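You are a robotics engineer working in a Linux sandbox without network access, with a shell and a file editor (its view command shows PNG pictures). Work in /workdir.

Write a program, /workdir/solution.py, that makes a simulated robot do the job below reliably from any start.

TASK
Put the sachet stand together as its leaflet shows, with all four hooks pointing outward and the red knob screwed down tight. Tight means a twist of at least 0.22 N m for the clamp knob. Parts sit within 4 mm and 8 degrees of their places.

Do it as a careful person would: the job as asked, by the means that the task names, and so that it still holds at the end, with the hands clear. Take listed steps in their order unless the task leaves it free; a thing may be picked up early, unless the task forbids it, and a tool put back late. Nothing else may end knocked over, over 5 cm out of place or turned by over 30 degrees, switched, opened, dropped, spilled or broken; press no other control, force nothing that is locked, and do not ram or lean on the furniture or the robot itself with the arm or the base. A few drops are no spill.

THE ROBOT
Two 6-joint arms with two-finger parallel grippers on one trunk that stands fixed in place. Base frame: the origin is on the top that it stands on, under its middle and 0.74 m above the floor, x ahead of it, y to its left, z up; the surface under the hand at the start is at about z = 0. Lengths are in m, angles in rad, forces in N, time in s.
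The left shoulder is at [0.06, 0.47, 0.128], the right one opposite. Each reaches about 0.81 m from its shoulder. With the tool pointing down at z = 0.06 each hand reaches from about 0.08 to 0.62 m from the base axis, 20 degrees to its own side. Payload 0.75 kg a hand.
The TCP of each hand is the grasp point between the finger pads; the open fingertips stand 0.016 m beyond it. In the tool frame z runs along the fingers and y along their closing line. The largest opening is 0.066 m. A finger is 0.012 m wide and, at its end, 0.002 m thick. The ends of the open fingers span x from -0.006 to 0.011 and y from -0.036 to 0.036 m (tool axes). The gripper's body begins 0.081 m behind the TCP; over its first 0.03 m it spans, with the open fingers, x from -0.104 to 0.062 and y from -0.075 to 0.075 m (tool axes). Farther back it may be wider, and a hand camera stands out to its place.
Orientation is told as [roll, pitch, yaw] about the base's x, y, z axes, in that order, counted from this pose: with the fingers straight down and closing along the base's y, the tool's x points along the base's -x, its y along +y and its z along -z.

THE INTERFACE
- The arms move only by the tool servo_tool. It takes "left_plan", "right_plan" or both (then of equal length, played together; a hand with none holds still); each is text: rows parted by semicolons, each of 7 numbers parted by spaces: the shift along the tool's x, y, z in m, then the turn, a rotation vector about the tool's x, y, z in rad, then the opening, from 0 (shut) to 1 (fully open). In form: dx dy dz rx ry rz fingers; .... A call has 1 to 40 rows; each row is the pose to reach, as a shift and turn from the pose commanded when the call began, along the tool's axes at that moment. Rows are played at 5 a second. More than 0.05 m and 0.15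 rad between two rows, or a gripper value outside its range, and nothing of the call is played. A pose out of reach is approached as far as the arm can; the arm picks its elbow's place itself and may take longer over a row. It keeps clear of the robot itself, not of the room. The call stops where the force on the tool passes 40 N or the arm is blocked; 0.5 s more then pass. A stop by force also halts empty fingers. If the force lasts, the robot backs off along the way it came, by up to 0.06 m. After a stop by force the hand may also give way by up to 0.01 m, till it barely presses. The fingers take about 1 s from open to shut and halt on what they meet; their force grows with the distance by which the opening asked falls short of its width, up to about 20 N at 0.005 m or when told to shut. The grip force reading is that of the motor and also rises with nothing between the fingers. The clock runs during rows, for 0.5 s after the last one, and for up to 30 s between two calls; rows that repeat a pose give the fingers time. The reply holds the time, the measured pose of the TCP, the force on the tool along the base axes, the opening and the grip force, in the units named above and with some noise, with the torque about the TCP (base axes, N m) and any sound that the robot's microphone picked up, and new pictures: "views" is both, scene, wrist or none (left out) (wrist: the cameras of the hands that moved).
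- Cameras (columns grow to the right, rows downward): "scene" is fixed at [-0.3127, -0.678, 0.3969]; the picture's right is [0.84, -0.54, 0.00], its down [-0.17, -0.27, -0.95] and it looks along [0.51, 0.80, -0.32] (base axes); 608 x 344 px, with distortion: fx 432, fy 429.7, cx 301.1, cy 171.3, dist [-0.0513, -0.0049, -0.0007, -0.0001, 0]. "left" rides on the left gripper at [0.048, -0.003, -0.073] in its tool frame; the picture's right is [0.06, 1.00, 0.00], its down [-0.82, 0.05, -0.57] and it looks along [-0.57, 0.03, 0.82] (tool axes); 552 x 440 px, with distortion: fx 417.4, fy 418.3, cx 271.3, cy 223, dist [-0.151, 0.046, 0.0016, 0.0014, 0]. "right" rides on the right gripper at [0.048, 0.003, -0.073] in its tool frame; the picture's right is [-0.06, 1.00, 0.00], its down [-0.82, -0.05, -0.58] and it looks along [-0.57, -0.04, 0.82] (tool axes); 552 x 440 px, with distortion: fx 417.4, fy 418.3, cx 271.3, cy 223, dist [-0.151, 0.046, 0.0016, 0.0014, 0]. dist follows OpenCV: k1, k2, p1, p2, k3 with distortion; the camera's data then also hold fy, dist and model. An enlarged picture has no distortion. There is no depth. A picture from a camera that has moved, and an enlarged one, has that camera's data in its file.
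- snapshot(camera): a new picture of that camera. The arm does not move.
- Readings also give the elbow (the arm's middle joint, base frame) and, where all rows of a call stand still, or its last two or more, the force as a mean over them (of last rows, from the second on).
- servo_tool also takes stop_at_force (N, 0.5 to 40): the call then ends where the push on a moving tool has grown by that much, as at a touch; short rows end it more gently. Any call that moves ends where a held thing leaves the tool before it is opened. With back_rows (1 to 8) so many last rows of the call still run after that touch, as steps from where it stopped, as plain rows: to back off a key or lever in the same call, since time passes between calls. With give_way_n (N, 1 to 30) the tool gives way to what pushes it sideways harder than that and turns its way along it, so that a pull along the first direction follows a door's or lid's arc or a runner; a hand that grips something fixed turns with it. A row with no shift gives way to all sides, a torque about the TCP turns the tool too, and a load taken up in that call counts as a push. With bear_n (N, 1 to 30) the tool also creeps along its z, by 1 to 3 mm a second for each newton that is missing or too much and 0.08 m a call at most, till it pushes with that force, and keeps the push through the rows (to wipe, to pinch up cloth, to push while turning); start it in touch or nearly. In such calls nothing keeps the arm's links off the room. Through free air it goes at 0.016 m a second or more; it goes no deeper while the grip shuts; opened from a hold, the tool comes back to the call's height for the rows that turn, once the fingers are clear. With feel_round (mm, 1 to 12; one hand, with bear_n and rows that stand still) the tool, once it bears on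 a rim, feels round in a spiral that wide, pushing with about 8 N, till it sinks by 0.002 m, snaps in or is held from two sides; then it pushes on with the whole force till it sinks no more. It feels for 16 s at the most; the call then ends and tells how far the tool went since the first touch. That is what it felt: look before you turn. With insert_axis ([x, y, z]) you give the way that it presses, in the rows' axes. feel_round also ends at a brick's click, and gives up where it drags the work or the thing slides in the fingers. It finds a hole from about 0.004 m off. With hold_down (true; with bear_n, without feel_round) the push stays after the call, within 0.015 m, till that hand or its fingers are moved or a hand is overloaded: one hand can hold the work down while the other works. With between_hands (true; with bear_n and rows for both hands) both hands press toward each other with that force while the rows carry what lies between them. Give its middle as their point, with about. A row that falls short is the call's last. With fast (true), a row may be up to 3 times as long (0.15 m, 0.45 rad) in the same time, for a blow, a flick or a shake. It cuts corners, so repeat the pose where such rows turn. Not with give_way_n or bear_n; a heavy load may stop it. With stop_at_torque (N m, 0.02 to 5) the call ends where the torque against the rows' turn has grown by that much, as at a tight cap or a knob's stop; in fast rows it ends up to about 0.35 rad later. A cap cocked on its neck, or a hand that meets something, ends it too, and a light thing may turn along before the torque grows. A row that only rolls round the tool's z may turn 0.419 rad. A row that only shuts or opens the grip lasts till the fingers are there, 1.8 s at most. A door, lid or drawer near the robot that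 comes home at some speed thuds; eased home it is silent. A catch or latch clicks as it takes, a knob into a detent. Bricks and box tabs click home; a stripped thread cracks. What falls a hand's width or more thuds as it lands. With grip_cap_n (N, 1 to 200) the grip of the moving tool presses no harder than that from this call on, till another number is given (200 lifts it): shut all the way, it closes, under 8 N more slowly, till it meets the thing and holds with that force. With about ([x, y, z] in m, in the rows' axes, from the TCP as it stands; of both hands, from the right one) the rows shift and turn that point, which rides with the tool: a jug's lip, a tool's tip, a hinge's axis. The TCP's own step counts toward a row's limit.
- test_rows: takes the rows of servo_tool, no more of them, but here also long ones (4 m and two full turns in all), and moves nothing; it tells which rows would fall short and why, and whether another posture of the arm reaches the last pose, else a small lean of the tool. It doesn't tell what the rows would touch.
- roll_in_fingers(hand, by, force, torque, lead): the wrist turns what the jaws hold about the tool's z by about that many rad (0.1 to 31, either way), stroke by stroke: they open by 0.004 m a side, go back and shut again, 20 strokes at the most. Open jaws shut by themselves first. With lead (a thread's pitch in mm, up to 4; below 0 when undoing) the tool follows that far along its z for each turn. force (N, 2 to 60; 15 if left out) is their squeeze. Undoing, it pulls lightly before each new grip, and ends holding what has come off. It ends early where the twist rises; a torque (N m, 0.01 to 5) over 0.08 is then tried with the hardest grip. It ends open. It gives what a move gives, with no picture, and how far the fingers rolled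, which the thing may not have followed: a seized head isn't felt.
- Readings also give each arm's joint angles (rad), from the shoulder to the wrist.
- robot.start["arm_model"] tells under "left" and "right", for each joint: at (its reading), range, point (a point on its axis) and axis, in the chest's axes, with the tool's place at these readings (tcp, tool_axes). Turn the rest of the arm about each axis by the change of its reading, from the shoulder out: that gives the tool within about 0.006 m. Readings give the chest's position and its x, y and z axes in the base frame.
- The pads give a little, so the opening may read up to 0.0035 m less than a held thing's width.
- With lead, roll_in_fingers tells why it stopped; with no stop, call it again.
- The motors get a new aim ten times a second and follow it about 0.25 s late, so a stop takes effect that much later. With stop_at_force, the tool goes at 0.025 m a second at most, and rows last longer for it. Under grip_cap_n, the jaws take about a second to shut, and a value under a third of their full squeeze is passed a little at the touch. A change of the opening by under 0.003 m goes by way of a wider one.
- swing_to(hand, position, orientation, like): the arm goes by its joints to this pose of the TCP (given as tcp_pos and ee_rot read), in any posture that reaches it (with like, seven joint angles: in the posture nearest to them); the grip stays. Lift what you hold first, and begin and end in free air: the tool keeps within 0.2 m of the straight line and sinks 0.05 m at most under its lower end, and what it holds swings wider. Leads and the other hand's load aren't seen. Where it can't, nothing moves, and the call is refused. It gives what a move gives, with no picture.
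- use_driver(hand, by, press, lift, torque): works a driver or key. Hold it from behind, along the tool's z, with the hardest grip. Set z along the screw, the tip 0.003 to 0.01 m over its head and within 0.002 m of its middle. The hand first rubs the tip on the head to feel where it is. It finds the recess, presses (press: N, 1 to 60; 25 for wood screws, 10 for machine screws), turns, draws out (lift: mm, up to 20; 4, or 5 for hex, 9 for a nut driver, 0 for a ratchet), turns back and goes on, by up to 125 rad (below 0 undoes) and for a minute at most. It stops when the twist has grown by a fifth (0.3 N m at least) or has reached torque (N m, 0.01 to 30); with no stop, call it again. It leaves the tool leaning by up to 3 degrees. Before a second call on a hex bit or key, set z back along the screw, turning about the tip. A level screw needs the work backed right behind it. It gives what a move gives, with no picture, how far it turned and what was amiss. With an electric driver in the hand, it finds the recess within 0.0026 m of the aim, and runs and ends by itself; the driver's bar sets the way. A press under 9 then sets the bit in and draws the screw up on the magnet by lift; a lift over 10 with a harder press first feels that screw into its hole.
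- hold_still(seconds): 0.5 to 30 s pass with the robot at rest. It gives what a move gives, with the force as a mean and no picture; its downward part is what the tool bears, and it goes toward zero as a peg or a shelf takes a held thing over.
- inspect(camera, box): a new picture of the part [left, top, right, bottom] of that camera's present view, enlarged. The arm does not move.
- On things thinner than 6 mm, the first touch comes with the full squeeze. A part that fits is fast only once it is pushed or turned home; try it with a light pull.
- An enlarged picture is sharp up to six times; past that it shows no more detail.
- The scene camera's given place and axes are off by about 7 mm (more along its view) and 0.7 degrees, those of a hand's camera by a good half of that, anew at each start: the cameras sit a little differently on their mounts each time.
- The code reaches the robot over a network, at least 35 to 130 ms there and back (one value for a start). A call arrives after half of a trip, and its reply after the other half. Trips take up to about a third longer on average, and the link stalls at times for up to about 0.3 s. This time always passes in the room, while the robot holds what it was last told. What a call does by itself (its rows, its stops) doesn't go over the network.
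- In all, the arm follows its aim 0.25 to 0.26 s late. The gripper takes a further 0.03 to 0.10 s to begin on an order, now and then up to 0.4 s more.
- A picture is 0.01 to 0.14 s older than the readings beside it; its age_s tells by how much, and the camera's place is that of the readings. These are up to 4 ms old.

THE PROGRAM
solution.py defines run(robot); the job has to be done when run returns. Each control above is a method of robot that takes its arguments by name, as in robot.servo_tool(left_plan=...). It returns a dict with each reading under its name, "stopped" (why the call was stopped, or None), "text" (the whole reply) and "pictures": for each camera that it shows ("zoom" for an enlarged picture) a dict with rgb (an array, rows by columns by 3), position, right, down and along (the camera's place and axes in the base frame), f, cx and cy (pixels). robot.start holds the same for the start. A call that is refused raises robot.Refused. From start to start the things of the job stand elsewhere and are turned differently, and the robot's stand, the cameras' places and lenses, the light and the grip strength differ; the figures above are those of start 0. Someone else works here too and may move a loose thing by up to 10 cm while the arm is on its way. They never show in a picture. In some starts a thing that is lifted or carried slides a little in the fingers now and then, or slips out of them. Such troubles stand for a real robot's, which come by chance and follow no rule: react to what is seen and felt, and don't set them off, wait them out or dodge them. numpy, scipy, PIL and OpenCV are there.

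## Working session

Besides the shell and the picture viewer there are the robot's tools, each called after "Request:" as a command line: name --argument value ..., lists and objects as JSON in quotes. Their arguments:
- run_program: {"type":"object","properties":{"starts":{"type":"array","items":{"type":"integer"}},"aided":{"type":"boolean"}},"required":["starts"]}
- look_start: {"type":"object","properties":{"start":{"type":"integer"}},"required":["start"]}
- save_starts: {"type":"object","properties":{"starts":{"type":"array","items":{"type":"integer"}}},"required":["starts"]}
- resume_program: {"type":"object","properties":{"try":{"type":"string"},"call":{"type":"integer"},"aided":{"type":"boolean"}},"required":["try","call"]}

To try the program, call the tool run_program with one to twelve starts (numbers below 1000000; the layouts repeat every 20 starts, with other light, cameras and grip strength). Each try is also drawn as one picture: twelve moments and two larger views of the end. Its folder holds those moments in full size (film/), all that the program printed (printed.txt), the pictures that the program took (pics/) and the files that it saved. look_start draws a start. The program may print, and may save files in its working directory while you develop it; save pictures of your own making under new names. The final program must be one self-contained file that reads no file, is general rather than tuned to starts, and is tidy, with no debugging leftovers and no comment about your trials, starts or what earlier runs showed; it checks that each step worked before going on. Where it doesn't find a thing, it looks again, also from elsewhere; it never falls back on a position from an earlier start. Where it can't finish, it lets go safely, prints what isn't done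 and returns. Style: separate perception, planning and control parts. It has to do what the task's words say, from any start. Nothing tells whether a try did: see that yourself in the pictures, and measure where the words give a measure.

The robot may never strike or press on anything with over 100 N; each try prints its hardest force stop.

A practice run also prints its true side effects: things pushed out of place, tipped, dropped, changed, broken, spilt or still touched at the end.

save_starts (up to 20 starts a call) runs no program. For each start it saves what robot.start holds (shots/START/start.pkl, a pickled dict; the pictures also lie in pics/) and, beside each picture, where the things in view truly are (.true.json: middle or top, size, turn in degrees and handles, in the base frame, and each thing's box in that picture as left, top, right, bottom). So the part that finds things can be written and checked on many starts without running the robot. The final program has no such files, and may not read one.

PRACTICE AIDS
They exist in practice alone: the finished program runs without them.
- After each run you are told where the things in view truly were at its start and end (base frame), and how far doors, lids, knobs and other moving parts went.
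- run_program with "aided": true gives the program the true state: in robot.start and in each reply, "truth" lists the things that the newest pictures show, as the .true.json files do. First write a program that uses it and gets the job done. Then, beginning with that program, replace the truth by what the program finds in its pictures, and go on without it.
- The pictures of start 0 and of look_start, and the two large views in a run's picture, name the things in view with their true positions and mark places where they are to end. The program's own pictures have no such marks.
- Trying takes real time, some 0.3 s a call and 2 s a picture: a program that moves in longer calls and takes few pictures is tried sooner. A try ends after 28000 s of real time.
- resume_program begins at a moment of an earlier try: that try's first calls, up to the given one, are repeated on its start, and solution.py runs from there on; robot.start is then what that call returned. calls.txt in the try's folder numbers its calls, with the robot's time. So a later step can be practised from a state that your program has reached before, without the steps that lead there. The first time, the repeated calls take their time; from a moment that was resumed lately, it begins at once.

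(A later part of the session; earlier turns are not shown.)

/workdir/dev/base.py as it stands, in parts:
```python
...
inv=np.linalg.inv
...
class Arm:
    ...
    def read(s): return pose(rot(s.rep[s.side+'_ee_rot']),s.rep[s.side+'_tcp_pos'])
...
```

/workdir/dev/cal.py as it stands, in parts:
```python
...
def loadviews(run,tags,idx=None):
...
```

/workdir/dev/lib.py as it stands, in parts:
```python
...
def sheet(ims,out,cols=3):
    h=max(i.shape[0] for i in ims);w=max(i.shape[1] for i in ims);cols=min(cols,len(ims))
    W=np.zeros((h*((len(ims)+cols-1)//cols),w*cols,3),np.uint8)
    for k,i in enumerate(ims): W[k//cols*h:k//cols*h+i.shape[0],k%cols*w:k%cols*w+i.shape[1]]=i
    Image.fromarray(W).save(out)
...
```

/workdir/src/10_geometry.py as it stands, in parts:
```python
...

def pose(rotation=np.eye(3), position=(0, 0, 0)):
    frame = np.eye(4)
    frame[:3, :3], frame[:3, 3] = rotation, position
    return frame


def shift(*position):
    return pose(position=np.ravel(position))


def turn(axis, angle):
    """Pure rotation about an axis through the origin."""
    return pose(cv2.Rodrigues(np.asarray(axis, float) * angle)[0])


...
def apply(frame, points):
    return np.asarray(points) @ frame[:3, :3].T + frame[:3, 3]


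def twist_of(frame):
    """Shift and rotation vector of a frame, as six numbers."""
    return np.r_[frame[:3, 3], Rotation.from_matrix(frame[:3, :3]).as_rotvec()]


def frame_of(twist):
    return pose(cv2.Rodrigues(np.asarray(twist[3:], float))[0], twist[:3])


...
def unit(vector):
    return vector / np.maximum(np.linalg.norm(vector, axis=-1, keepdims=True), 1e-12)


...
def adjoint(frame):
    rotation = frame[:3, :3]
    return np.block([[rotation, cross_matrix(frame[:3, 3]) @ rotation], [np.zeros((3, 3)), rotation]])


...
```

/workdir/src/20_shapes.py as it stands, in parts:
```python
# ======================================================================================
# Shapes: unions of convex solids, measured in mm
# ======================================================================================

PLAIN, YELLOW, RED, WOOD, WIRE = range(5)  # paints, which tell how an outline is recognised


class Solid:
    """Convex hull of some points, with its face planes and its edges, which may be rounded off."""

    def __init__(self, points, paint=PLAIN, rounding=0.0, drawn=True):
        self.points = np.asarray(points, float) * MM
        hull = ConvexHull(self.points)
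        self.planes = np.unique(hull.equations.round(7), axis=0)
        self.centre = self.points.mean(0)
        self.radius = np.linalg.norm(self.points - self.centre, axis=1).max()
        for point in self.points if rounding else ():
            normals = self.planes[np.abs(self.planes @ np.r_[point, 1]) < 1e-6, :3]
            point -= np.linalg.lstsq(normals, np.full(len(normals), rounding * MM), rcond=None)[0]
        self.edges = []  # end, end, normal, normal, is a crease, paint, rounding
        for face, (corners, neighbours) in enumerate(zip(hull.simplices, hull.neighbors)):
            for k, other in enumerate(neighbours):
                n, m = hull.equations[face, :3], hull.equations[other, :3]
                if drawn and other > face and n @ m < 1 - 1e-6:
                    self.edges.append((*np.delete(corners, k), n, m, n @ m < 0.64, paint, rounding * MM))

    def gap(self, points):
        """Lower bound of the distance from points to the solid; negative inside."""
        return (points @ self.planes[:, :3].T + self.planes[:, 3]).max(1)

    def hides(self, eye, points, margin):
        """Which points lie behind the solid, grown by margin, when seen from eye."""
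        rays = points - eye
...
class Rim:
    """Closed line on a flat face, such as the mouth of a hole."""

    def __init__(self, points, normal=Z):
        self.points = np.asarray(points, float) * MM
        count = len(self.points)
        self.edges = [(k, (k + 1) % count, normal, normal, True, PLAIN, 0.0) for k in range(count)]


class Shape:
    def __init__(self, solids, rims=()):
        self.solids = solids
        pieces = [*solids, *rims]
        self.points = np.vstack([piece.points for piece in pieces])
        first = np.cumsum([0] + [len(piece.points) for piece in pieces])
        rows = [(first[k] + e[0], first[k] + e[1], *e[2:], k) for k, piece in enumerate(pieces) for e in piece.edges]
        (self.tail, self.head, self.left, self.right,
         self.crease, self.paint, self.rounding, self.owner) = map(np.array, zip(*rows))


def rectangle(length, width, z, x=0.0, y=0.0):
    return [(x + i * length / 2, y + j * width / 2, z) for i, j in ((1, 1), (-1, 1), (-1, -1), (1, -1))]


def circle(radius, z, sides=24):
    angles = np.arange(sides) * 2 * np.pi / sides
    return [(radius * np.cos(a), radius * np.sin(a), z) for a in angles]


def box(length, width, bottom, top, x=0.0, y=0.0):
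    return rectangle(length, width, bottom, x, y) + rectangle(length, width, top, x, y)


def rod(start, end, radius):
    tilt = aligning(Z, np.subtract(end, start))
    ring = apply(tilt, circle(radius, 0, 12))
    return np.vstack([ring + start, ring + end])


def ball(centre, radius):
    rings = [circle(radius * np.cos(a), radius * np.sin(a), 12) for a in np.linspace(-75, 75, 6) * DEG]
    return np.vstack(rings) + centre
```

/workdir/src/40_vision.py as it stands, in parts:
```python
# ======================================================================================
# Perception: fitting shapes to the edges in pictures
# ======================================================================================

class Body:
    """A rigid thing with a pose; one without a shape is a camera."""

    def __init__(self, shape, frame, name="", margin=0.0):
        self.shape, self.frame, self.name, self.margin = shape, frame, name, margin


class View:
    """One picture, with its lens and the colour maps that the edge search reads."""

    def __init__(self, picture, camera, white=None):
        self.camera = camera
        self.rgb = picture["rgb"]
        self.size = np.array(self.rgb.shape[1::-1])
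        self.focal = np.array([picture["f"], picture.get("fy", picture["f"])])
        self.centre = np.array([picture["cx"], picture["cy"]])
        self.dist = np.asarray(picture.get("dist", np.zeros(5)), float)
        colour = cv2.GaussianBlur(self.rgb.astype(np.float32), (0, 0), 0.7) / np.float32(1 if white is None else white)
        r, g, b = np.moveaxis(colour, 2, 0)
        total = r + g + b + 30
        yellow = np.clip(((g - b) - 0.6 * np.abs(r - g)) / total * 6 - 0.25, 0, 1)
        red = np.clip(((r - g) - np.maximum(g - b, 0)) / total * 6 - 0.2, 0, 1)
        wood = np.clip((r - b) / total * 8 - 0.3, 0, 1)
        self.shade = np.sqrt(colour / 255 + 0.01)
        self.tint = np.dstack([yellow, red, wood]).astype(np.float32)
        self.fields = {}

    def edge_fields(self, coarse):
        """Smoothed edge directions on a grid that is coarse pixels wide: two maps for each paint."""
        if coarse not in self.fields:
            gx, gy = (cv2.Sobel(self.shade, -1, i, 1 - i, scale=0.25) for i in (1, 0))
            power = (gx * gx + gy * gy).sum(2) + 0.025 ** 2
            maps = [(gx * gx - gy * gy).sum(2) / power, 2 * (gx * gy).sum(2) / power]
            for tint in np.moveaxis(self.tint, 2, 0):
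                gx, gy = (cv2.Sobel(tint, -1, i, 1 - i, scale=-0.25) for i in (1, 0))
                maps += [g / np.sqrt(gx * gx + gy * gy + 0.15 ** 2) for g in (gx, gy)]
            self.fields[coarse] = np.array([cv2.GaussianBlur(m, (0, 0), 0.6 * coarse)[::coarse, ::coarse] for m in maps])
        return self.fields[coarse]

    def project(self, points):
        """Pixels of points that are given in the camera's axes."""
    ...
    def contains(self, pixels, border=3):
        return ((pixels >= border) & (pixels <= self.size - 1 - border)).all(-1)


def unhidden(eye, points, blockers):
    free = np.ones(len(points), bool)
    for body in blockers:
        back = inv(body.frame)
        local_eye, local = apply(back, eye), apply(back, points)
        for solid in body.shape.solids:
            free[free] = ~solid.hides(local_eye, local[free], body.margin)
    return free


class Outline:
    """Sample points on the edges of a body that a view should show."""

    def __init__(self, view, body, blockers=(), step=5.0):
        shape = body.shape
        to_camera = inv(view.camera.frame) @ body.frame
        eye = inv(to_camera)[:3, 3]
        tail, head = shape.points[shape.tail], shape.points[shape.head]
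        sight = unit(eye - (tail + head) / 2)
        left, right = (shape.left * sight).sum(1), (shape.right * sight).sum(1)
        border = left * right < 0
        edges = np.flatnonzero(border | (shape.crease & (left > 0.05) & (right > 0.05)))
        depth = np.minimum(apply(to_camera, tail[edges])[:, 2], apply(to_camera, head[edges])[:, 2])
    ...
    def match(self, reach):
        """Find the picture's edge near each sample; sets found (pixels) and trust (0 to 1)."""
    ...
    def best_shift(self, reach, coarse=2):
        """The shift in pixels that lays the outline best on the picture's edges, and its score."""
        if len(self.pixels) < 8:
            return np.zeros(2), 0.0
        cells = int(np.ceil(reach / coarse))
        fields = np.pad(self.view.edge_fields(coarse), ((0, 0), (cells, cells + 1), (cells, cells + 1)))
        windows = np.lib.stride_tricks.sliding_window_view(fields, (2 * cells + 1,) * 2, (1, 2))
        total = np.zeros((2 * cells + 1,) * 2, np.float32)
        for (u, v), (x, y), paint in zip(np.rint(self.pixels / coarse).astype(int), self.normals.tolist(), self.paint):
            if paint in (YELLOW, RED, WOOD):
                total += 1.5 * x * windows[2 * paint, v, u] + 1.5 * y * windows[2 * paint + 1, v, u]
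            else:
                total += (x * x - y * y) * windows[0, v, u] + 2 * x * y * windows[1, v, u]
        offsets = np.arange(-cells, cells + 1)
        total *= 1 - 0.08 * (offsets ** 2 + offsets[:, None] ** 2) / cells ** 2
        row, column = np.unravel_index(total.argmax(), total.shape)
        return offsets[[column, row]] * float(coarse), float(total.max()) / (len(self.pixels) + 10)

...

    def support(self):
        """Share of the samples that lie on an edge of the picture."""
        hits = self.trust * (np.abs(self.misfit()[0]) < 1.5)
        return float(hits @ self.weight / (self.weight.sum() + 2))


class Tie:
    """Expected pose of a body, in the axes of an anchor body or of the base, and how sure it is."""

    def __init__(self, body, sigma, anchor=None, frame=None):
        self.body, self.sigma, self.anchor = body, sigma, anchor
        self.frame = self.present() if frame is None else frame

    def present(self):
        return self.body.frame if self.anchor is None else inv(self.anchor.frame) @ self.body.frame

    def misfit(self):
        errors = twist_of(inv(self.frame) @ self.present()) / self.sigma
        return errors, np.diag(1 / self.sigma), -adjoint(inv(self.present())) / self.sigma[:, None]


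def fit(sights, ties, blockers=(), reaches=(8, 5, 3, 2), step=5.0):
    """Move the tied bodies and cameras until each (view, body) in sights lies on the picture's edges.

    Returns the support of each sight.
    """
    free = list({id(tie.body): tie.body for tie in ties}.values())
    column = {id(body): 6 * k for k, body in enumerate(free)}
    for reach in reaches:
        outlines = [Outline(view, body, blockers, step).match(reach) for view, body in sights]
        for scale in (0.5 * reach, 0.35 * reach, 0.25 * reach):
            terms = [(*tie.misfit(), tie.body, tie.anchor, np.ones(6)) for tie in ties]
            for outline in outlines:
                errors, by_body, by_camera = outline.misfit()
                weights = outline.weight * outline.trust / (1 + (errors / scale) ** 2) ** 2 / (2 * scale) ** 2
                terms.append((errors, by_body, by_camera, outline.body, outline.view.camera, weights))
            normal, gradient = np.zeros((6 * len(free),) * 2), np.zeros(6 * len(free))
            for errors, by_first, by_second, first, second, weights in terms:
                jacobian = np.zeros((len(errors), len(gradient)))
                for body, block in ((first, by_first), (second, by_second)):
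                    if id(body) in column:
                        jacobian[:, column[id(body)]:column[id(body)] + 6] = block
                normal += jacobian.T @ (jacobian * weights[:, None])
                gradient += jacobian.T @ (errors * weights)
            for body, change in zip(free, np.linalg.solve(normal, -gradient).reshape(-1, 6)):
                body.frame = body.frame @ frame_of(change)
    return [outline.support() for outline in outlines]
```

View /workdir/tmp/a.png

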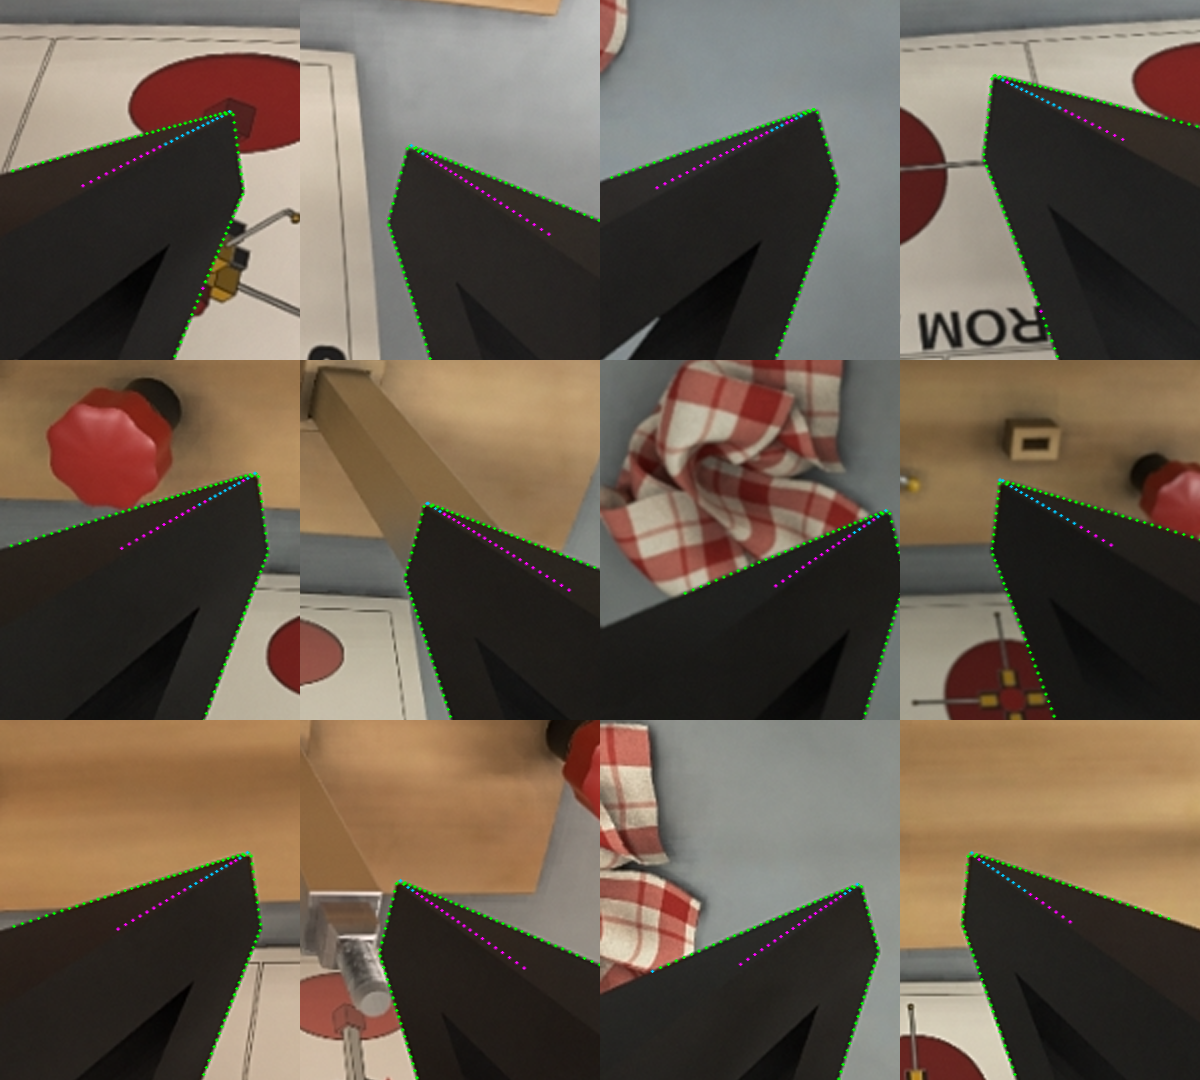

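```bash
cd /workdir
df -h /workdir | tail -1; python3 - <<'E'
import json,numpy as np
for k in range(20):
    T={}
    for c in('scene','left','right'):
        for t in json.load(open(f'shots/{k}/pics/000_{c}.true.json'))['things']: T[t['name']]=t
    b=T['stand kit board'];l=T.get('stand leaflet');f=T['stand foot'];n=T['clamp knob'];h=T['cross hub']
    print(k,b['centre'][:2],b['yaw'],'leaf',np.round(np.subtract(l['centre'],b['centre'])[:2],3),l['yaw'],'foot',np.round(np.subtract(f['centre'],b['centre'])[:2],3),f['yaw'],'dL %.3f dR %.3f'%(np.hypot(f['centre'][0]-.06,f['centre'][1]-.47),np.hypot(f['centre'][0]-.06,f['centre'][1]+.47)),'knob',n['centre'],n['tilt'],'dL %.2f dR %.2f'%(np.hypot(n['centre'][0]-.06,n['centre'][1]-.47),np.hypot(n['centre'][0]-.06,n['centre'][1]+.47)),'hub',h['centre'],h['tilt'])
E
python3 - <<'E'
exec(open('/workdir/dev/cal.py').read())
V=loadviews('runs/005_start10',['knob','posttop'])
print([(v.tag,v.rgb.shape) for v in V])
sheet([v.rgb for v in V if v.zoom][:6],'tmp/a.png',3)
E
```

```text
/dev/vda        252G  1.6G   80G   2% /
0 [0.209, 0.015] -90.0 leaf [ 0.274 -0.027] -89.0 foot [-0.045  0.   ] -90.0 dL 0.467 dR 0.496 knob [0.296, -0.074, 0.033] 0 dL 0.59 dR 0.46 hub [0.119, 0.192, 0.017] 0
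1 [0.302, -0.014] -90.0 leaf [ 0.277 -0.021] -90.0 foot [-0.045  0.001] -90.0 dL 0.522 dR 0.498 knob [0.412, -0.087, 0.033] 0 dL 0.66 dR 0.52 hub [0.273, 0.246, 0.015] 10
2 [0.307, -0.033] -89.0 leaf [0.27  0.024] -90.0 foot [-0.106  0.015] -45.0 dL 0.508 dR 0.473 knob [0.383, 0.217, 0.033] 0 dL 0.41 dR 0.76 hub [0.22, 0.173, 0.017] 0
3 [0.309, -0.035] -90.0 leaf [0.276 0.018] -89.0 foot [-0.045  0.   ] -90.0 dL 0.545 dR 0.480 knob [0.409, 0.001, 0.033] 0 dL 0.58 dR 0.59 hub [0.197, 0.169, 0.017] 0
4 [0.309, -0.035] -90.0 leaf [ 0.266 -0.013] -91.0 foot [-0.045  0.   ] -90.0 dL 0.545 dR 0.480 knob [0.431, -0.134, 0.033] 0 dL 0.71 dR 0.50 hub [0.182, 0.174, 0.017] 0
5 [0.257, -0.059] -90.0 leaf [0.269 0.036] -90.0 foot [-0.045  0.001] -90.0 dL 0.549 dR 0.439 knob [0.024, 0.146, 0.024] 180 dL 0.33 dR 0.62 hub [0.197, 0.099, 0.017] 0
6 [0.359, 0.015] -90.0 leaf [0.27 0.  ] -90.0 foot [-0.045  0.   ] -90.0 dL 0.521 dR 0.547 knob [0.492, 0.134, 0.033] 0 dL 0.55 dR 0.74 hub [0.316, 0.233, 0.017] 0
7 [0.309, -0.035] -90.0 leaf [0.27 0.  ] -90.0 foot [-0.094  0.032] -54.0 dL 0.498 dR 0.492 knob [0.417, 0.279, 0.024] 180 dL 0.40 dR 0.83 hub [0.269, 0.186, 0.017] 0
8 [0.209, -0.035] -90.0 leaf [0.27 0.  ] -90.0 foot [-0.005  0.002] 109.0 dL 0.523 dR 0.460 knob [0.29, 0.276, 0.024] 0 dL 0.30 dR 0.78 hub [0.126, 0.217, 0.017] 13
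9 [0.3, -0.056] -91.0 leaf [ 0.269 -0.003] -91.0 foot [-0.045  0.   ] -91.0 dL 0.561 dR 0.458 knob [0.431, 0.055, 0.033] 0 dL 0.56 dR 0.64 hub [0.282, 0.232, 0.013] 7
10 [0.309, -0.035] -90.0 leaf [0.27 0.  ] -90.0 foot [-0.04  -0.033] 0.0 dL 0.577 dR 0.453 knob [0.428, 0.201, 0.033] 0 dL 0.46 dR 0.77 hub [0.22, 0.195, 0.017] 0
11 [0.308, -0.033] -90.0 leaf [ 0.271 -0.002] -90.0 foot [-0.045  0.   ] -90.0 dL 0.542 dR 0.482 knob [0.426, -0.043, 0.033] 0 dL 0.63 dR 0.56 hub [0.233, 0.235, 0.014] 9
12 [0.309, -0.035] -90.0 leaf [0.27 0.  ] -90.0 foot [-0.045  0.   ] -90.0 dL 0.545 dR 0.480 knob [0.45, 0.115, 0.033] 0 dL 0.53 dR 0.70 hub [0.272, 0.185, 0.017] 0
13 [0.259, -0.035] -90.0 leaf [0.27 0.  ] -90.0 foot [-0.045  0.   ] -90.0 dL 0.528 dR 0.461 knob [0.371, 0.14, 0.033] 0 dL 0.45 dR 0.68 hub [0.138, 0.155, 0.017] 0
14 [0.259, 0.015] -90.0 leaf [0.27 0.  ] -90.0 foot [-0.045  0.   ] -90.0 dL 0.480 dR 0.509 knob [0.294, 0.187, 0.033] 0 dL 0.37 dR 0.70 hub [0.201, 0.247, 0.017] 0
15 [0.209, 0.015] -90.0 leaf [ 0.269 -0.036] -91.0 foot [-0.045  0.   ] -90.0 dL 0.467 dR 0.496 knob [0.181, 0.35, 0.024] 180 dL 0.17 dR 0.83 hub [0.098, 0.277, 0.015] 10
16 [0.309, -0.035] -90.0 leaf [ 0.27  -0.021] -91.0 foot [-0.119  0.017] -58.0 dL 0.505 dR 0.470 knob [0.296, 0.166, 0.033] 0 dL 0.38 dR 0.68 hub [0.16, 0.18, 0.017] 0
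17 [0.209, -0.035] -90.0 leaf [ 0.266 -0.015] -91.0 foot [-0.045  0.   ] -90.0 dL 0.516 dR 0.447 knob [0.308, 0.025, 0.033] 0 dL 0.51 dR 0.55 hub [0.148, 0.239, 0.014] 8
18 [0.259, 0.015] -90.0 leaf [0.277 0.017] -91.0 foot [-0.045  0.   ] -90.0 dL 0.480 dR 0.509 knob [0.349, 0.191, 0.033] 0 dL 0.40 dR 0.72 hub [0.216, 0.261, 0.017] 0
19 [0.346, -0.006] -92.0 leaf [0.283 0.021] -90.0 foot [-0.045  0.002] -92.0 dL 0.532 dR 0.525 knob [0.477, 0.114, 0.033] 0 dL 0.55 dR 0.72 hub [0.383, 0.202, 0.017] 0
[('knob', (440, 552, 3)), ('knob_z', (443, 552, 3)), ('knob', (440, 552, 3)), ('knob_z', (443, 552, 3)), ('posttop', (440, 552, 3)), ('posttop_z', (443, 552, 3)), ('posttop', (440, 552, 3)), ('posttop_z', (443, 552, 3)), ('posttop', (440, 552, 3)), ('posttop_z', (443, 552, 3))]
```

View /workdir/tmp/a.png

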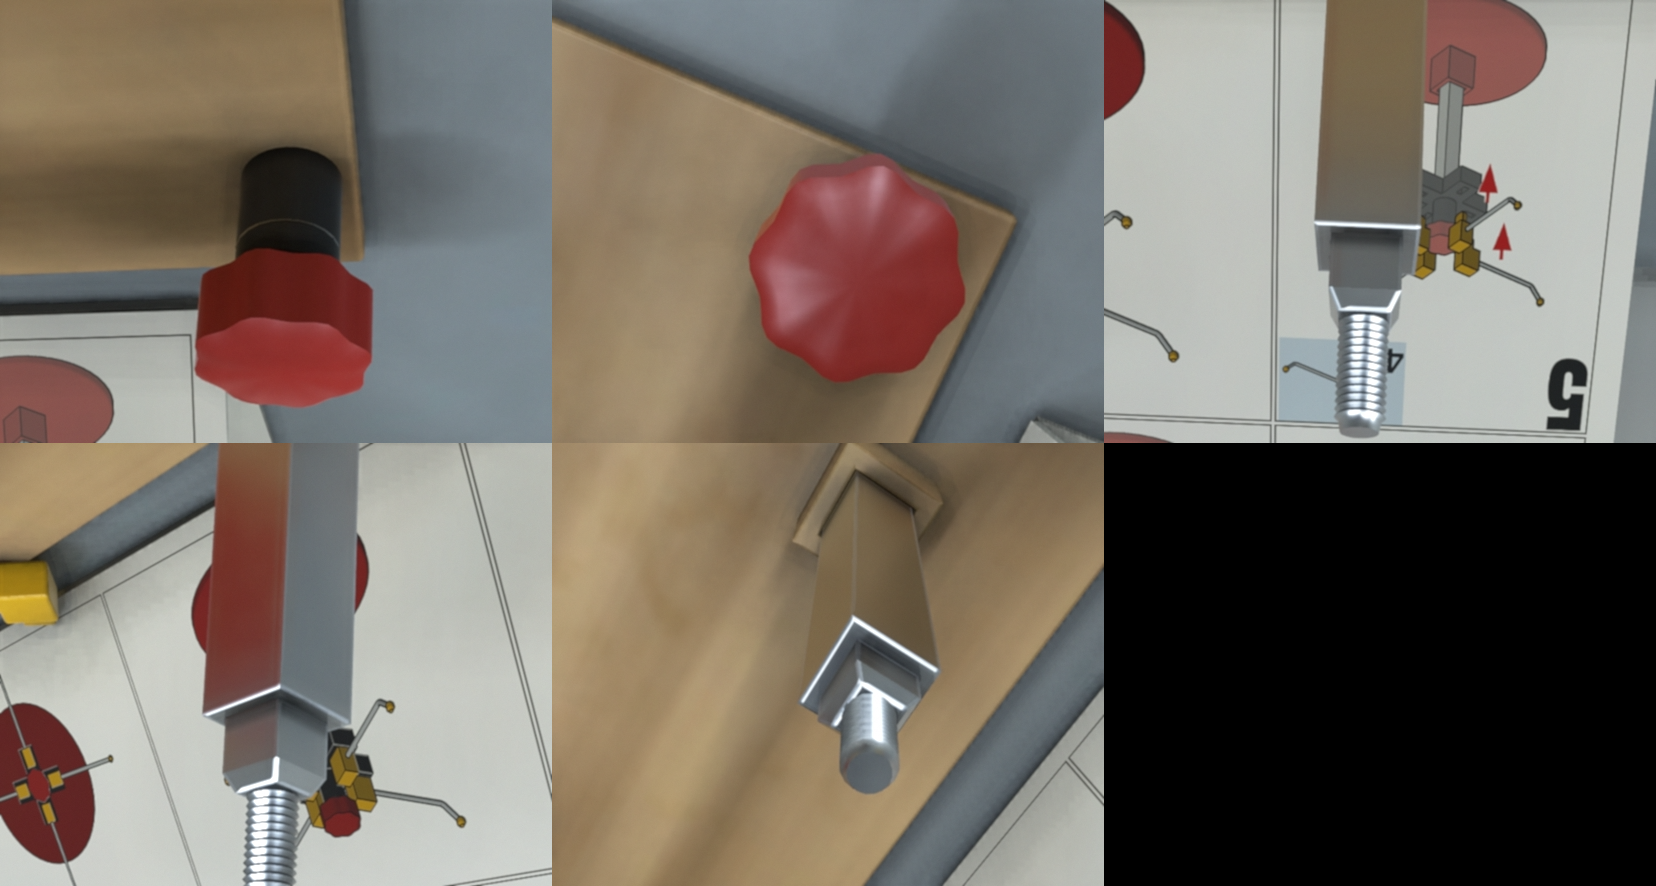

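```bash
cd /workdir && python3 - <<'E'
s=open('src/20_shapes.py').read()
s=s.replace('''        self.edges = []  # end, end, normal, normal, is a crease, paint, rounding
        for face, (corners, neighbours) in enumerate(zip(hull.simplices, hull.neighbors)):
            for k, other in enumerate(neighbours):
                n, m = hull.equations[face, :3], hull.equations[other, :3]
                if drawn and other > face and n @ m < 1 - 1e-6:
                    self.edges.append((*np.delete(corners, k), n, m, n @ m < 0.64, paint, rounding * MM))
''','''        self.edges = []  # end, end, normal, normal, is a crease, paint, rounding
        probes = []
        for face, (corners, neighbours) in enumerate(zip(hull.simplices, hull.neighbors)):
            for k, other in enumerate(neighbours):
                n, m = hull.equations[face, :3], hull.equations[other, :3]
                if other > face and n @ m < 1 - 1e-6:
                    self.edges.append((*np.delete(corners, k), n, m, n @ m < 0.64, paint, rounding * MM))
                    ends = hull.points[np.delete(corners, k)]
                    probes.append(np.linspace(*ends, int(np.linalg.norm(ends[1] - ends[0]) / (4 * MM)) + 2))
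        probes = np.vstack(probes)
        cell = max(2.5 * MM, self.radius / 12)
        self.probes = probes[np.unique(np.floor(probes / cell), axis=0, return_index=True)[1]]
''').replace(", rounding=0.0, drawn=True):",", rounding=0.0):")
s=s.replace("        self.points = np.asarray(points, float) * MM\n        hull = ConvexHull(self.points)","        self.points = np.asarray(points, float) * MM\n        hull = ConvexHull(self.points.copy())")
s=s.replace('''    """Closed line on a flat face, such as the mouth of a hole."""

    def __init__(self, points, normal=Z):
        self.points = np.asarray(points, float) * MM
        count = len(self.points)
        self.edges = [(k, (k + 1) % count, normal, normal, True, PLAIN, 0.0) for k in range(count)]
''','''    """Line that shows from one side, such as the mouth of a hole in a flat face."""

    def __init__(self, points, normal=Z, closed=True):
        self.points = np.asarray(points, float) * MM
        count = len(self.points)
        self.edges = [(k, (k + 1) % count, normal, normal, True, PLAIN, 0.0) for k in range(count - (not closed))]
''')
s=s.replace('''        first = np.cumsum(''','''        self.centre = (self.points.min(0) + self.points.max(0)) / 2
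        self.radius = np.linalg.norm(self.points - self.centre, axis=1).max()
        self.probes = np.vstack([self.points, *(solid.probes for solid in solids)])
        first = np.cumsum(''')
s=s.replace('''def rectangle(''','''class Body:
    """A rigid thing with a pose and a margin of doubt around it; one without a shape is a camera."""

    def __init__(self, shape, frame, margin=0.0):
        self.shape, self.frame, self.margin = shape, frame, margin

    @property
    def centre(self):
        return apply(self.frame, self.shape.centre)

    def move(self, change):
        self.frame = self.frame @ frame_of(change)

    def moved(self, motion):
        """A copy that is carried by a motion in the base frame."""
        return Body(self.shape, motion @ self.frame, self.margin)


def rectangle(''')
open('src/20_shapes.py','w').write(s)
E
cat > src/25_parts.py <<'E'

# ======================================================================================
# The kit and its surroundings
# ======================================================================================

BOARD_HEIGHT = 9 * MM
BOARD_HALF = np.array([150, 250]) * MM
FOOT_RADIUS = 85 * MM
FOOT_HEIGHT = 14 * MM
SOCKET_FLOOR = 12 * MM
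SOCKET_TOP = 47.7 * MM
POST_SHOULDER = 134.5 * MM
POST_LENGTH = 165 * MM
HUB_HALF = 8 * MM
SLOT_RADIUS = 29 * MM
TAB_LENGTH = 15 * MM
POST_HOLDER = shift(85 * MM, 130 * MM, 0)
HOOK_HOLDERS = [(-105 + 65 * k, -139.7) for k in range(4)]
QUARTERS = [turn(Z, k * np.pi / 2) for k in range(4)]


class Kind:
    """A sort of thing: its shape, how it can rest on a surface and the turn after which it looks the same."""

    def __init__(self, name, shape, stances, period):
        self.name, self.shape, self.stances, self.period = name, shape, stances, period * DEG


def stance(height, axis=X, degrees=0):
    return shift(0, 0, height * MM) @ turn(axis, degrees * DEG)


def lobed(z):
    angles = (np.arange(8)[:, None] * 45 + (-7, 0, 7)).ravel() * DEG
    return [(r * np.cos(a), r * np.sin(a), z) for a, r in zip(angles, itertools.cycle((17.2, 17.5, 17.2)))]


def hub_holes(z):
    holes = [rectangle(11.8, 11.8, z)] + [apply(quarter, rectangle(12.85, 5.8, z, 29)) for quarter in QUARTERS]
    return [Rim(hole, Z * np.sign(z)) for hole in holes]


BOARD = Kind("board", Shape(
    [Solid(box(299.5, 499.5, -9, 0), WOOD, 0.5), Solid(box(27, 27, 0.1, 25, 85, 130), PLAIN, 0.5),
     *(Solid(box(16, 23, 0.1, 16.3, *place), PLAIN, 0.4) for place in HOOK_HOLDERS)],
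    [Rim(rectangle(6, 13, 16.3, *place)) for place in HOOK_HOLDERS]), [stance(9)], 360)
LEAFLET = Kind("leaflet", Shape(
    [Solid(rectangle(1, 420, 1, -96) + rectangle(1, 420, 265, 96) + rectangle(1, 1, 0, 96))]), [stance(0)], 360)
FOOT = Kind("foot", Shape(
    [Solid(circle(85, 0, 96) + circle(85, 13.6, 96), RED, 4.5), Solid(box(28.3, 28.3, 15, 47.7), PLAIN, 0.5)],
    [Rim(rectangle(20.2, 20.2, 47.7))]), [stance(0)], 90)
POST = Kind("post", Shape(
    [Solid(box(16, 16, 0, 134.5), PLAIN, 0.4), Solid(box(11, 11, 134.5, 144.5) + rectangle(7.5, 7.5, 149)),
     Solid(circle(3.8, 149, 16) + circle(3.8, 163.5, 16) + circle(2.9, 165, 16))]),
    [stance(8, Y, 90) @ shift(0, 0, -80 * MM)], 360)
HUB = Kind("hub", Shape(
    [Solid(box(82, 24, -8, 8), PLAIN, 0.5), Solid(box(24, 82, -8, 8), PLAIN, 0.5)],
    hub_holes(8) + hub_holes(-8)), [stance(8)], 90)
KNOB = Kind("knob", Shape(
    [Solid(lobed(33) + lobed(47), RED), Solid(circle(10.5, 0) + circle(10.5, 33))]),
    [stance(0), stance(47, X, 180), stance(13.5, Y, 79) @ shift(0, 0, -16 * MM)], 360)
HOOK = Kind("hook", Shape(
    [Solid(box(20, 14, 0, 22), YELLOW, 0.8), Solid(box(12, 5, -12, 0) + rectangle(8.2, 3.3, -15), YELLOW, 0.3),
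     Solid(rod((8, 0, 9), (79.5, 0, 9), 1.4), WIRE), Solid(rod((79.5, 0, 9), (93, 0, 22), 1.4), WIRE),
     Solid(ball((93, 0, 22), 3.6), YELLOW)]),
    [stance(7, X, 90), stance(7, X, -90), stance(16, Y, 13), stance(16.3), stance(22, X, 180)], 360)

TABLE = Body(Shape([Solid(box(2000, 2000, -200, 0))]), np.eye(4))
TRUNK = Body(Shape([Solid(circle(47, 0) + circle(47, 40)), Solid(rod((0, 0, 30), (-190, 0, 600), 24))]), np.eye(4), 5 * MM)


class Part(Body):
    """A thing of the job. Once built in, it has a parent and its proper pose in the parent's axes."""

    def __init__(self, kind):
        super().__init__(kind.shape, None)
        self.kind = kind
        self.parent = self.seat = None
E
cat > src/30_arm.py <<'E'

# ======================================================================================
# The arms: kinematics and shape
# ======================================================================================

UPPER_ARM = np.array([0.0595, 0, 0.3])
FOREARM = 0.3
HAND_LENGTH = 0.2
JOINT_AXES = (Z, Y, Y, Z, Y, Z)
LINKS = [shift(link) for link in (0 * Z, UPPER_ARM, FOREARM * Z, 0 * Z, 0 * Z, HAND_LENGTH * Z)]
LOWEST = np.array([-2.9, -1.7, 0.42, -2.6, 0.25, -2.98])
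HIGHEST = np.array([2.9, 1.15, 2.9, 2.6, 2.15, 2.98])
FULL_OPENING = 0.066
FINGERTIP = np.array([3.5, 0, 16]) * MM  # middle of the fingers' ends in the tool's axes


def finger_shape(side):
    inner = [(-1.7, 0, 16), (8.7, 0, 16), (-22.5, 4.5, -42), (29.5, 4.5, -42), (-16, 5, -81), (23, 5, -81)]
    outer = [(-1.2, 2, 16), (8.2, 2, 16), (-11.5, 22, -42), (18.5, 22, -42), (-16, 22, -81), (23, 22, -81)]
    return Shape([Solid(np.multiply(inner + outer, (1, side, 1)))])


def fingertip_outline(opening):
    """What a hand's camera sees of the ends of its own fingers."""
    line = np.array([(-5.3, 12, -14), (-1.7, 0, 16), (8.66, 0, 16), (15.04, 2.3, -14)]) + Y * opening / 2 / MM
    return Shape([], [Rim(line * (1, side, 1), -Z, closed=False) for side in (1, -1)])


FINGERS = {side: finger_shape(side) for side in (1, -1)}
HOUSING = Shape([Solid(box(78, 150, -111, -81) + box(62, 90, -111, -81, 31)), Solid(box(84, 56, -150, -81, -70)),
                 Solid(box(70, 80, -225, -111))])
CAMERA_CASE = Shape([Solid(box(30, 40, -90, -64, 50))])
FOREARM_SHAPE = Shape([Solid(rod((0, 0, -20), (0, 0, 300), 36))])
UPPER_ARM_SHAPE = Shape([Solid(rod((0, 0, 0), (0, 0, 315), 45)), Solid(circle(70, -40) + circle(70, 40))])


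class Offsets:
    """How far each joint truly lies from its reading."""

    def __init__(self):
        self.angles = np.zeros(6)

    def move(self, change):
        self.angles = self.angles + change


class Hand:
    """What is known of one arm. Joint angles are always as read; poses are true unless they are called nominal."""

    def __init__(self, side, start):
        self.side = side
        mirror = -1 if side == "left" else 1
        self.signs = np.array([mirror, 1, 1, mirror, 1, mirror])
        self.shoulder = np.array([0.06, -0.47 * mirror, 0.128])
        self.offsets = Offsets()
        self.load = self.grasp = self.grip = None  # the part held, the grasp used, the part's pose in the tool's axes
        self.read(start)
        self.nominal_mount = inv(self.nominal_tool(self.q)) @ camera_frame(start["pictures"][side])
        self.mount = Body(None, self.nominal_mount)

    def read(self, reply):
        rotation = Rotation.from_euler("xyz", reply[f"{self.side}_ee_rot"]).as_matrix() @ DOWN
        self.opening = reply[f"{self.side}_opening"]
        self.follow(pose(rotation, reply[f"{self.side}_tcp_pos"]))

    def follow(self, nominal_tool):
        self.q = self.nominal_joints(nominal_tool)
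        self.tool = self.tool_at(self.q)
        if self.load:
            self.load.frame = self.tool @ self.grip

    def chain(self, angles):
        """Frames at the six joints and at the tool."""
        frames, frame = [], shift(self.shoulder)
        for axis, angle, link in zip(JOINT_AXES, angles * self.signs, LINKS):
            frames.append(frame @ turn(axis, angle))
            frame = frames[-1] @ link
        return frames + [frame]

    def nominal_tool(self, q):
        return self.chain(q)[-1]

    def tool_at(self, q):
        return self.nominal_tool(q + self.offsets.angles)

    def jacobian(self, q, point):
        """Shift of a point on the tool, and the tool's turn, for each joint; in the base's axes."""
        frames = np.array(self.chain(q + self.offsets.angles)[:6])
        axes = np.einsum("kij,kj->ki", frames[:, :3, :3], JOINT_AXES) * self.signs[:, None]
        return np.c_[np.cross(axes, point - frames[:, :3, 3]), axes].T

    def nominal_joints(self, tools):
        """Joint angles for one pose or for a stack of poses; the elbow is straight where they are out of reach."""
        tools = np.asarray(tools)
        wrist = tools[..., :3, 3] - HAND_LENGTH * tools[..., :3, 2] - self.shoulder
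        x, y, z = np.moveaxis(wrist, -1, 0)
        upper, kink = np.linalg.norm(UPPER_ARM), np.arctan2(UPPER_ARM[0], UPPER_ARM[2])
        bend = np.arccos(np.clip((x * x + y * y + z * z - upper ** 2 - FOREARM ** 2) / (2 * upper * FOREARM), -1, 1))
        base = np.arctan2(y, x)
        lift = np.arctan2(np.hypot(x, y), z) - np.arctan2(FOREARM * np.sin(bend), upper + FOREARM * np.cos(bend))
        forearm = Rotation.from_euler("ZY", np.stack([base, lift + bend], -1)).as_matrix()
        m = np.swapaxes(forearm, -1, -2) @ tools[..., :3, :3]
        wrist_angles = (np.arctan2(m[..., 1, 2], m[..., 0, 2]), np.arccos(np.clip(m[..., 2, 2], -1, 1)),
                        np.arctan2(m[..., 2, 1], -m[..., 2, 0]))
        return np.stack([base, lift - kink, bend + kink, *wrist_angles], -1) * self.signs

    def joints(self, tools):
        return self.nominal_joints(tools) - self.offsets.angles

    def gripper(self, tool, opening):
        fingers = [Body(FINGERS[side], tool @ shift(0, side * opening / 2, 0), 1.5 * MM) for side in FINGERS]
        return fingers + [Body(HOUSING, tool, 5 * MM), Body(CAMERA_CASE, tool, 3 * MM)]

    def bodies(self, q=None, opening=None):
        """Fingers, housing, camera, forearm and upper arm; as they are now unless told otherwise."""
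        frames = self.chain((self.q if q is None else q) + self.offsets.angles)
        links = [Body(FOREARM_SHAPE, frames[2], 10 * MM), Body(UPPER_ARM_SHAPE, frames[1], 10 * MM)]
        return self.gripper(frames[-1], self.opening if opening is None else opening) + links


def camera_frame(picture):
    left, _, right = np.linalg.svd(np.array([picture["right"], picture["down"], picture["along"]]).T)
    return pose(left @ right, picture["position"])


def strain(q):
    """How near postures come to the joints' limits; infinite beyond them."""
    room = np.minimum(q - LOWEST, HIGHEST - q)
    cost = np.exp(-np.maximum(room, 0) / (0.1, 0.1, 0.25, 0.2, 0.1, 0.1)).sum(-1) + np.abs(q) @ (0, 0, 0, 0.1, 0, 0.06)
    return np.where((room > 0).all(-1), cost, np.inf)
E
python3 - <<'E'
s=open('/workdir/src/40_vision.py').read()
a=s.index('class Body:'); b=s.index('class View:')
s=s[:a]+s[b:]
s=s.replace('''    """One picture, with its lens and the colour maps that the edge search reads."""

    def __init__(self, picture, camera, white=None):
        self.camera = camera
''','''    """One picture, with its lens, the robot's bodies that screen it and the maps that the edge search reads."""

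    def __init__(self, picture, camera, screens=()):
        self.camera, self.screens = camera, list(screens)
''').replace(" / np.float32(1 if white is None else white)","")
s=s.replace('''            self.fields[coarse] = np.array([cv2.GaussianBlur(m, (0, 0), 0.6 * coarse)[::coarse, ::coarse] for m in maps])
        return self.fields[coarse]
''','''            free = self.unscreened()
            smooth = [cv2.GaussianBlur(m * free, (0, 0), 0.6 * coarse)[::coarse, ::coarse] for m in maps]
            self.fields[coarse] = np.pad(smooth, ((0, 0), *[(SEARCH_LIMIT // coarse + 2,) * 2] * 2))
        return self.fields[coarse]

    def unscreened(self):
        """Mask of the pixels that no body of the robot covers."""
        mask = np.ones(self.rgb.shape[:2], np.uint8)
        for body in self.screens:
            for solid in body.shape.solids:
                points = apply(inv(self.camera.frame) @ body.frame, solid.probes)
                points = points[points[:, 2] > 0.7 * np.linalg.norm(points[:, :2], axis=1)]
                if len(points) > 2:
                    cv2.fillConvexPoly(mask, cv2.convexHull(np.rint(self.project(points)).astype(np.int32)), 0)
        return cv2.erode(mask, np.ones((7, 7)))
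''')
s=s.replace('''        cells = int(np.ceil(reach / coarse))
        fields = np.pad(self.view.edge_fields(coarse), ((0, 0), (cells, cells + 1), (cells, cells + 1)))
        windows = np.lib.stride_tricks.sliding_window_view(fields, (2 * cells + 1,) * 2, (1, 2))
''','''        cells = max(1, int(min(reach, SEARCH_LIMIT) / coarse))
        corner = SEARCH_LIMIT // coarse + 2 - cells
        fields = self.view.edge_fields(coarse)[:, corner:, corner:]
        windows = np.lib.stride_tricks.sliding_window_view(fields, (2 * cells + 1,) * 2, (1, 2))
''')
s=s.replace('''# ======================================================================================


class View''','''# ======================================================================================

SEARCH_LIMIT = 120  # pixels


class View''')
s=s.replace('''        return ((pixels >= border) & (pixels <= self.size - 1 - border)).all(-1)
''','''        return ((pixels >= border) & (pixels <= self.size - 1 - border)).all(-1)

    def shows(self, points, blockers=(), border=3):
        """Which points lie in the picture with nothing in front of them."""
        points = np.atleast_2d(points)
        seen = apply(inv(self.camera.frame), points)
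        shown = (seen[:, 2] > 0.015) & self.contains(self.project(seen), border)
        shown[shown] = unhidden(self.camera.frame[:3, 3], points[shown], [*self.screens, *blockers])
        return shown

    def scale(self, point):
        """Pixels per metre at a point."""
        return self.focal[0] / np.linalg.norm(point - self.camera.frame[:3, 3])
''')
s=s.replace('''    for body in blockers:
        back = inv(body.frame)
        local_eye, local = apply(back, eye), apply(back, points)
''','''    rays = unit(points - eye)
    for body in blockers:
        offset = body.centre - eye
        if not (offset @ offset - np.maximum(rays @ offset, 0) ** 2 < (body.shape.radius + 3 * body.margin) ** 2).any():
            continue
        back = inv(body.frame)
        local_eye, local = apply(back, eye), apply(back, points)
''')
s=s.replace('''    def __init__(self, view, body, blockers=(), step=5.0):
        shape''','''    def __init__(self, view, body, blockers=(), step=5.0):
        shape''')
a=s.index('class Tie:')
s=s[:a]+'''class Tie:
    """Expected pose of a body, in the axes of an anchor body or of the base, and how sure it is."""

    def __init__(self, subject, sigma, anchor=None, frame=None):
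        self.subject, self.sigma, self.anchor = subject, sigma, anchor
        self.frame = self.present() if frame is None else frame

    def present(self):
        return self.subject.frame if self.anchor is None else inv(self.anchor.frame) @ self.subject.frame

    def misfit(self):
        errors = twist_of(inv(self.frame) @ self.present())
        return errors, 1 / self.sigma ** 2, [(self.subject, np.eye(6)), (self.anchor, -adjoint(inv(self.present())))]


class OffsetTie:
    """Keeps a hand's joint offsets small."""

    def __init__(self, hand):
        self.subject = hand.offsets

    def misfit(self):
        return self.subject.angles, np.full(6, (2.5 * DEG) ** -2), [(self.subject, np.eye(6))]


class ArmTie:
    """A hand's camera is where the joint readings, their offsets and the camera's mount put it."""

    def __init__(self, camera, hand, sigma):
        self.subject, self.hand, self.q, self.sigma = camera, hand, hand.q, sigma

    def misfit(self):
        expected = self.hand.tool_at(self.q) @ self.hand.mount.frame
        by_joints = np.kron(np.eye(2), expected[:3, :3].T) @ self.hand.jacobian(self.q, expected[:3, 3])
        slopes = [(self.subject, np.eye(6)), (self.hand.mount, -np.eye(6)), (self.hand.offsets, -by_joints)]
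        return twist_of(inv(expected) @ self.subject.frame), 1 / self.sigma ** 2, slopes


def adjust(ties, outlines=(), scale=1.0):
    """One step of least squares for the ties' subjects; edges farther off than scale pixels count less."""
    free = list(dict.fromkeys(tie.subject for tie in ties))
    columns = {subject: slice(6 * k, 6 * k + 6) for k, subject in enumerate(free)}
    terms = [tie.misfit() for tie in ties]
    for outline in outlines:
        errors, by_body, by_camera = outline.misfit()
        weights = outline.weight * outline.trust / (1 + (errors / scale) ** 2) ** 2 / (2 * scale) ** 2
        terms.append((errors, weights, [(outline.body, by_body), (outline.view.camera, by_camera)]))
    normal, gradient = np.zeros((6 * len(free),) * 2), np.zeros(6 * len(free))
    for errors, weights, slopes in terms:
        slopes = [(columns[subject], slope) for subject, slope in slopes if subject in columns]
        for rows, slope in slopes:
            gradient[rows] += slope.T @ (errors * weights)
            for other_rows, other in slopes:
                normal[rows, other_rows] += slope.T @ (other * weights[:, None])
    for subject, change in zip(free, np.linalg.solve(normal, -gradient).reshape(-1, 6)):
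        subject.move(change)


def fit(sights, ties, blockers=(), reaches=(8, 5, 3, 2), step=5.0):
    """Move the ties' subjects until each (view, body) in sights lies on its picture's edges; returns the outlines."""
    for reach in reaches:
        outlines = [Outline(view, body, [*view.screens, *blockers], step).match(reach) for view, body in sights]
        for share in (0.5, 0.35, 0.25):
            adjust(ties, outlines, share * reach)
    return outlines


def support(outlines):
    """Share of the outlines' samples that lie on an edge of their picture."""
    return sum(outline.hits() for outline in outlines) / (sum(outline.weight.sum() for outline in outlines) + 3)
'''
s=s.replace('''    def support(self):
        """Share of the samples that lie on an edge of the picture."""
        hits = self.trust * (np.abs(self.misfit()[0]) < 1.5)
        return float(hits @ self.weight / (self.weight.sum() + 2))
''','''    def hits(self):
        return (self.trust * (np.abs(self.misfit()[0]) < 1.2)) @ self.weight
''')
open('/workdir/src/40_vision.py','w').write(s)
E
sed -n 1,30p src/40_vision.py
```

```text
# ======================================================================================
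# Perception: fitting shapes to the edges in pictures
# ======================================================================================

SEARCH_LIMIT = 120  # pixels


class View:
    """One picture, with its lens, the robot's bodies that screen it and the maps that the edge search reads."""

    def __init__(self, picture, camera, screens=()):
        self.camera, self.screens = camera, list(screens)
        self.rgb = picture["rgb"]
        self.size = np.array(self.rgb.shape[1::-1])
        self.focal = np.array([picture["f"], picture.get("fy", picture["f"])])
        self.centre = np.array([picture["cx"], picture["cy"]])
        self.dist = np.asarray(picture.get("dist", np.zeros(5)), float)
        colour = cv2.GaussianBlur(self.rgb.astype(np.float32), (0, 0), 0.7)
        r, g, b = np.moveaxis(colour, 2, 0)
        total = r + g + b + 30
        yellow = np.clip(((g - b) - 0.6 * np.abs(r - g)) / total * 6 - 0.25, 0, 1)
        red = np.clip(((r - g) - np.maximum(g - b, 0)) / total * 6 - 0.2, 0, 1)
        wood = np.clip((r - b) / total * 8 - 0.3, 0, 1)
        self.shade = np.sqrt(colour / 255 + 0.01)
        self.tint = np.dstack([yellow, red, wood]).astype(np.float32)
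        self.fields = {}

    def edge_fields(self, coarse):
        """Smoothed edge directions on a grid that is coarse pixels wide: two maps for each paint."""
        if coarse not in self.fields:
```

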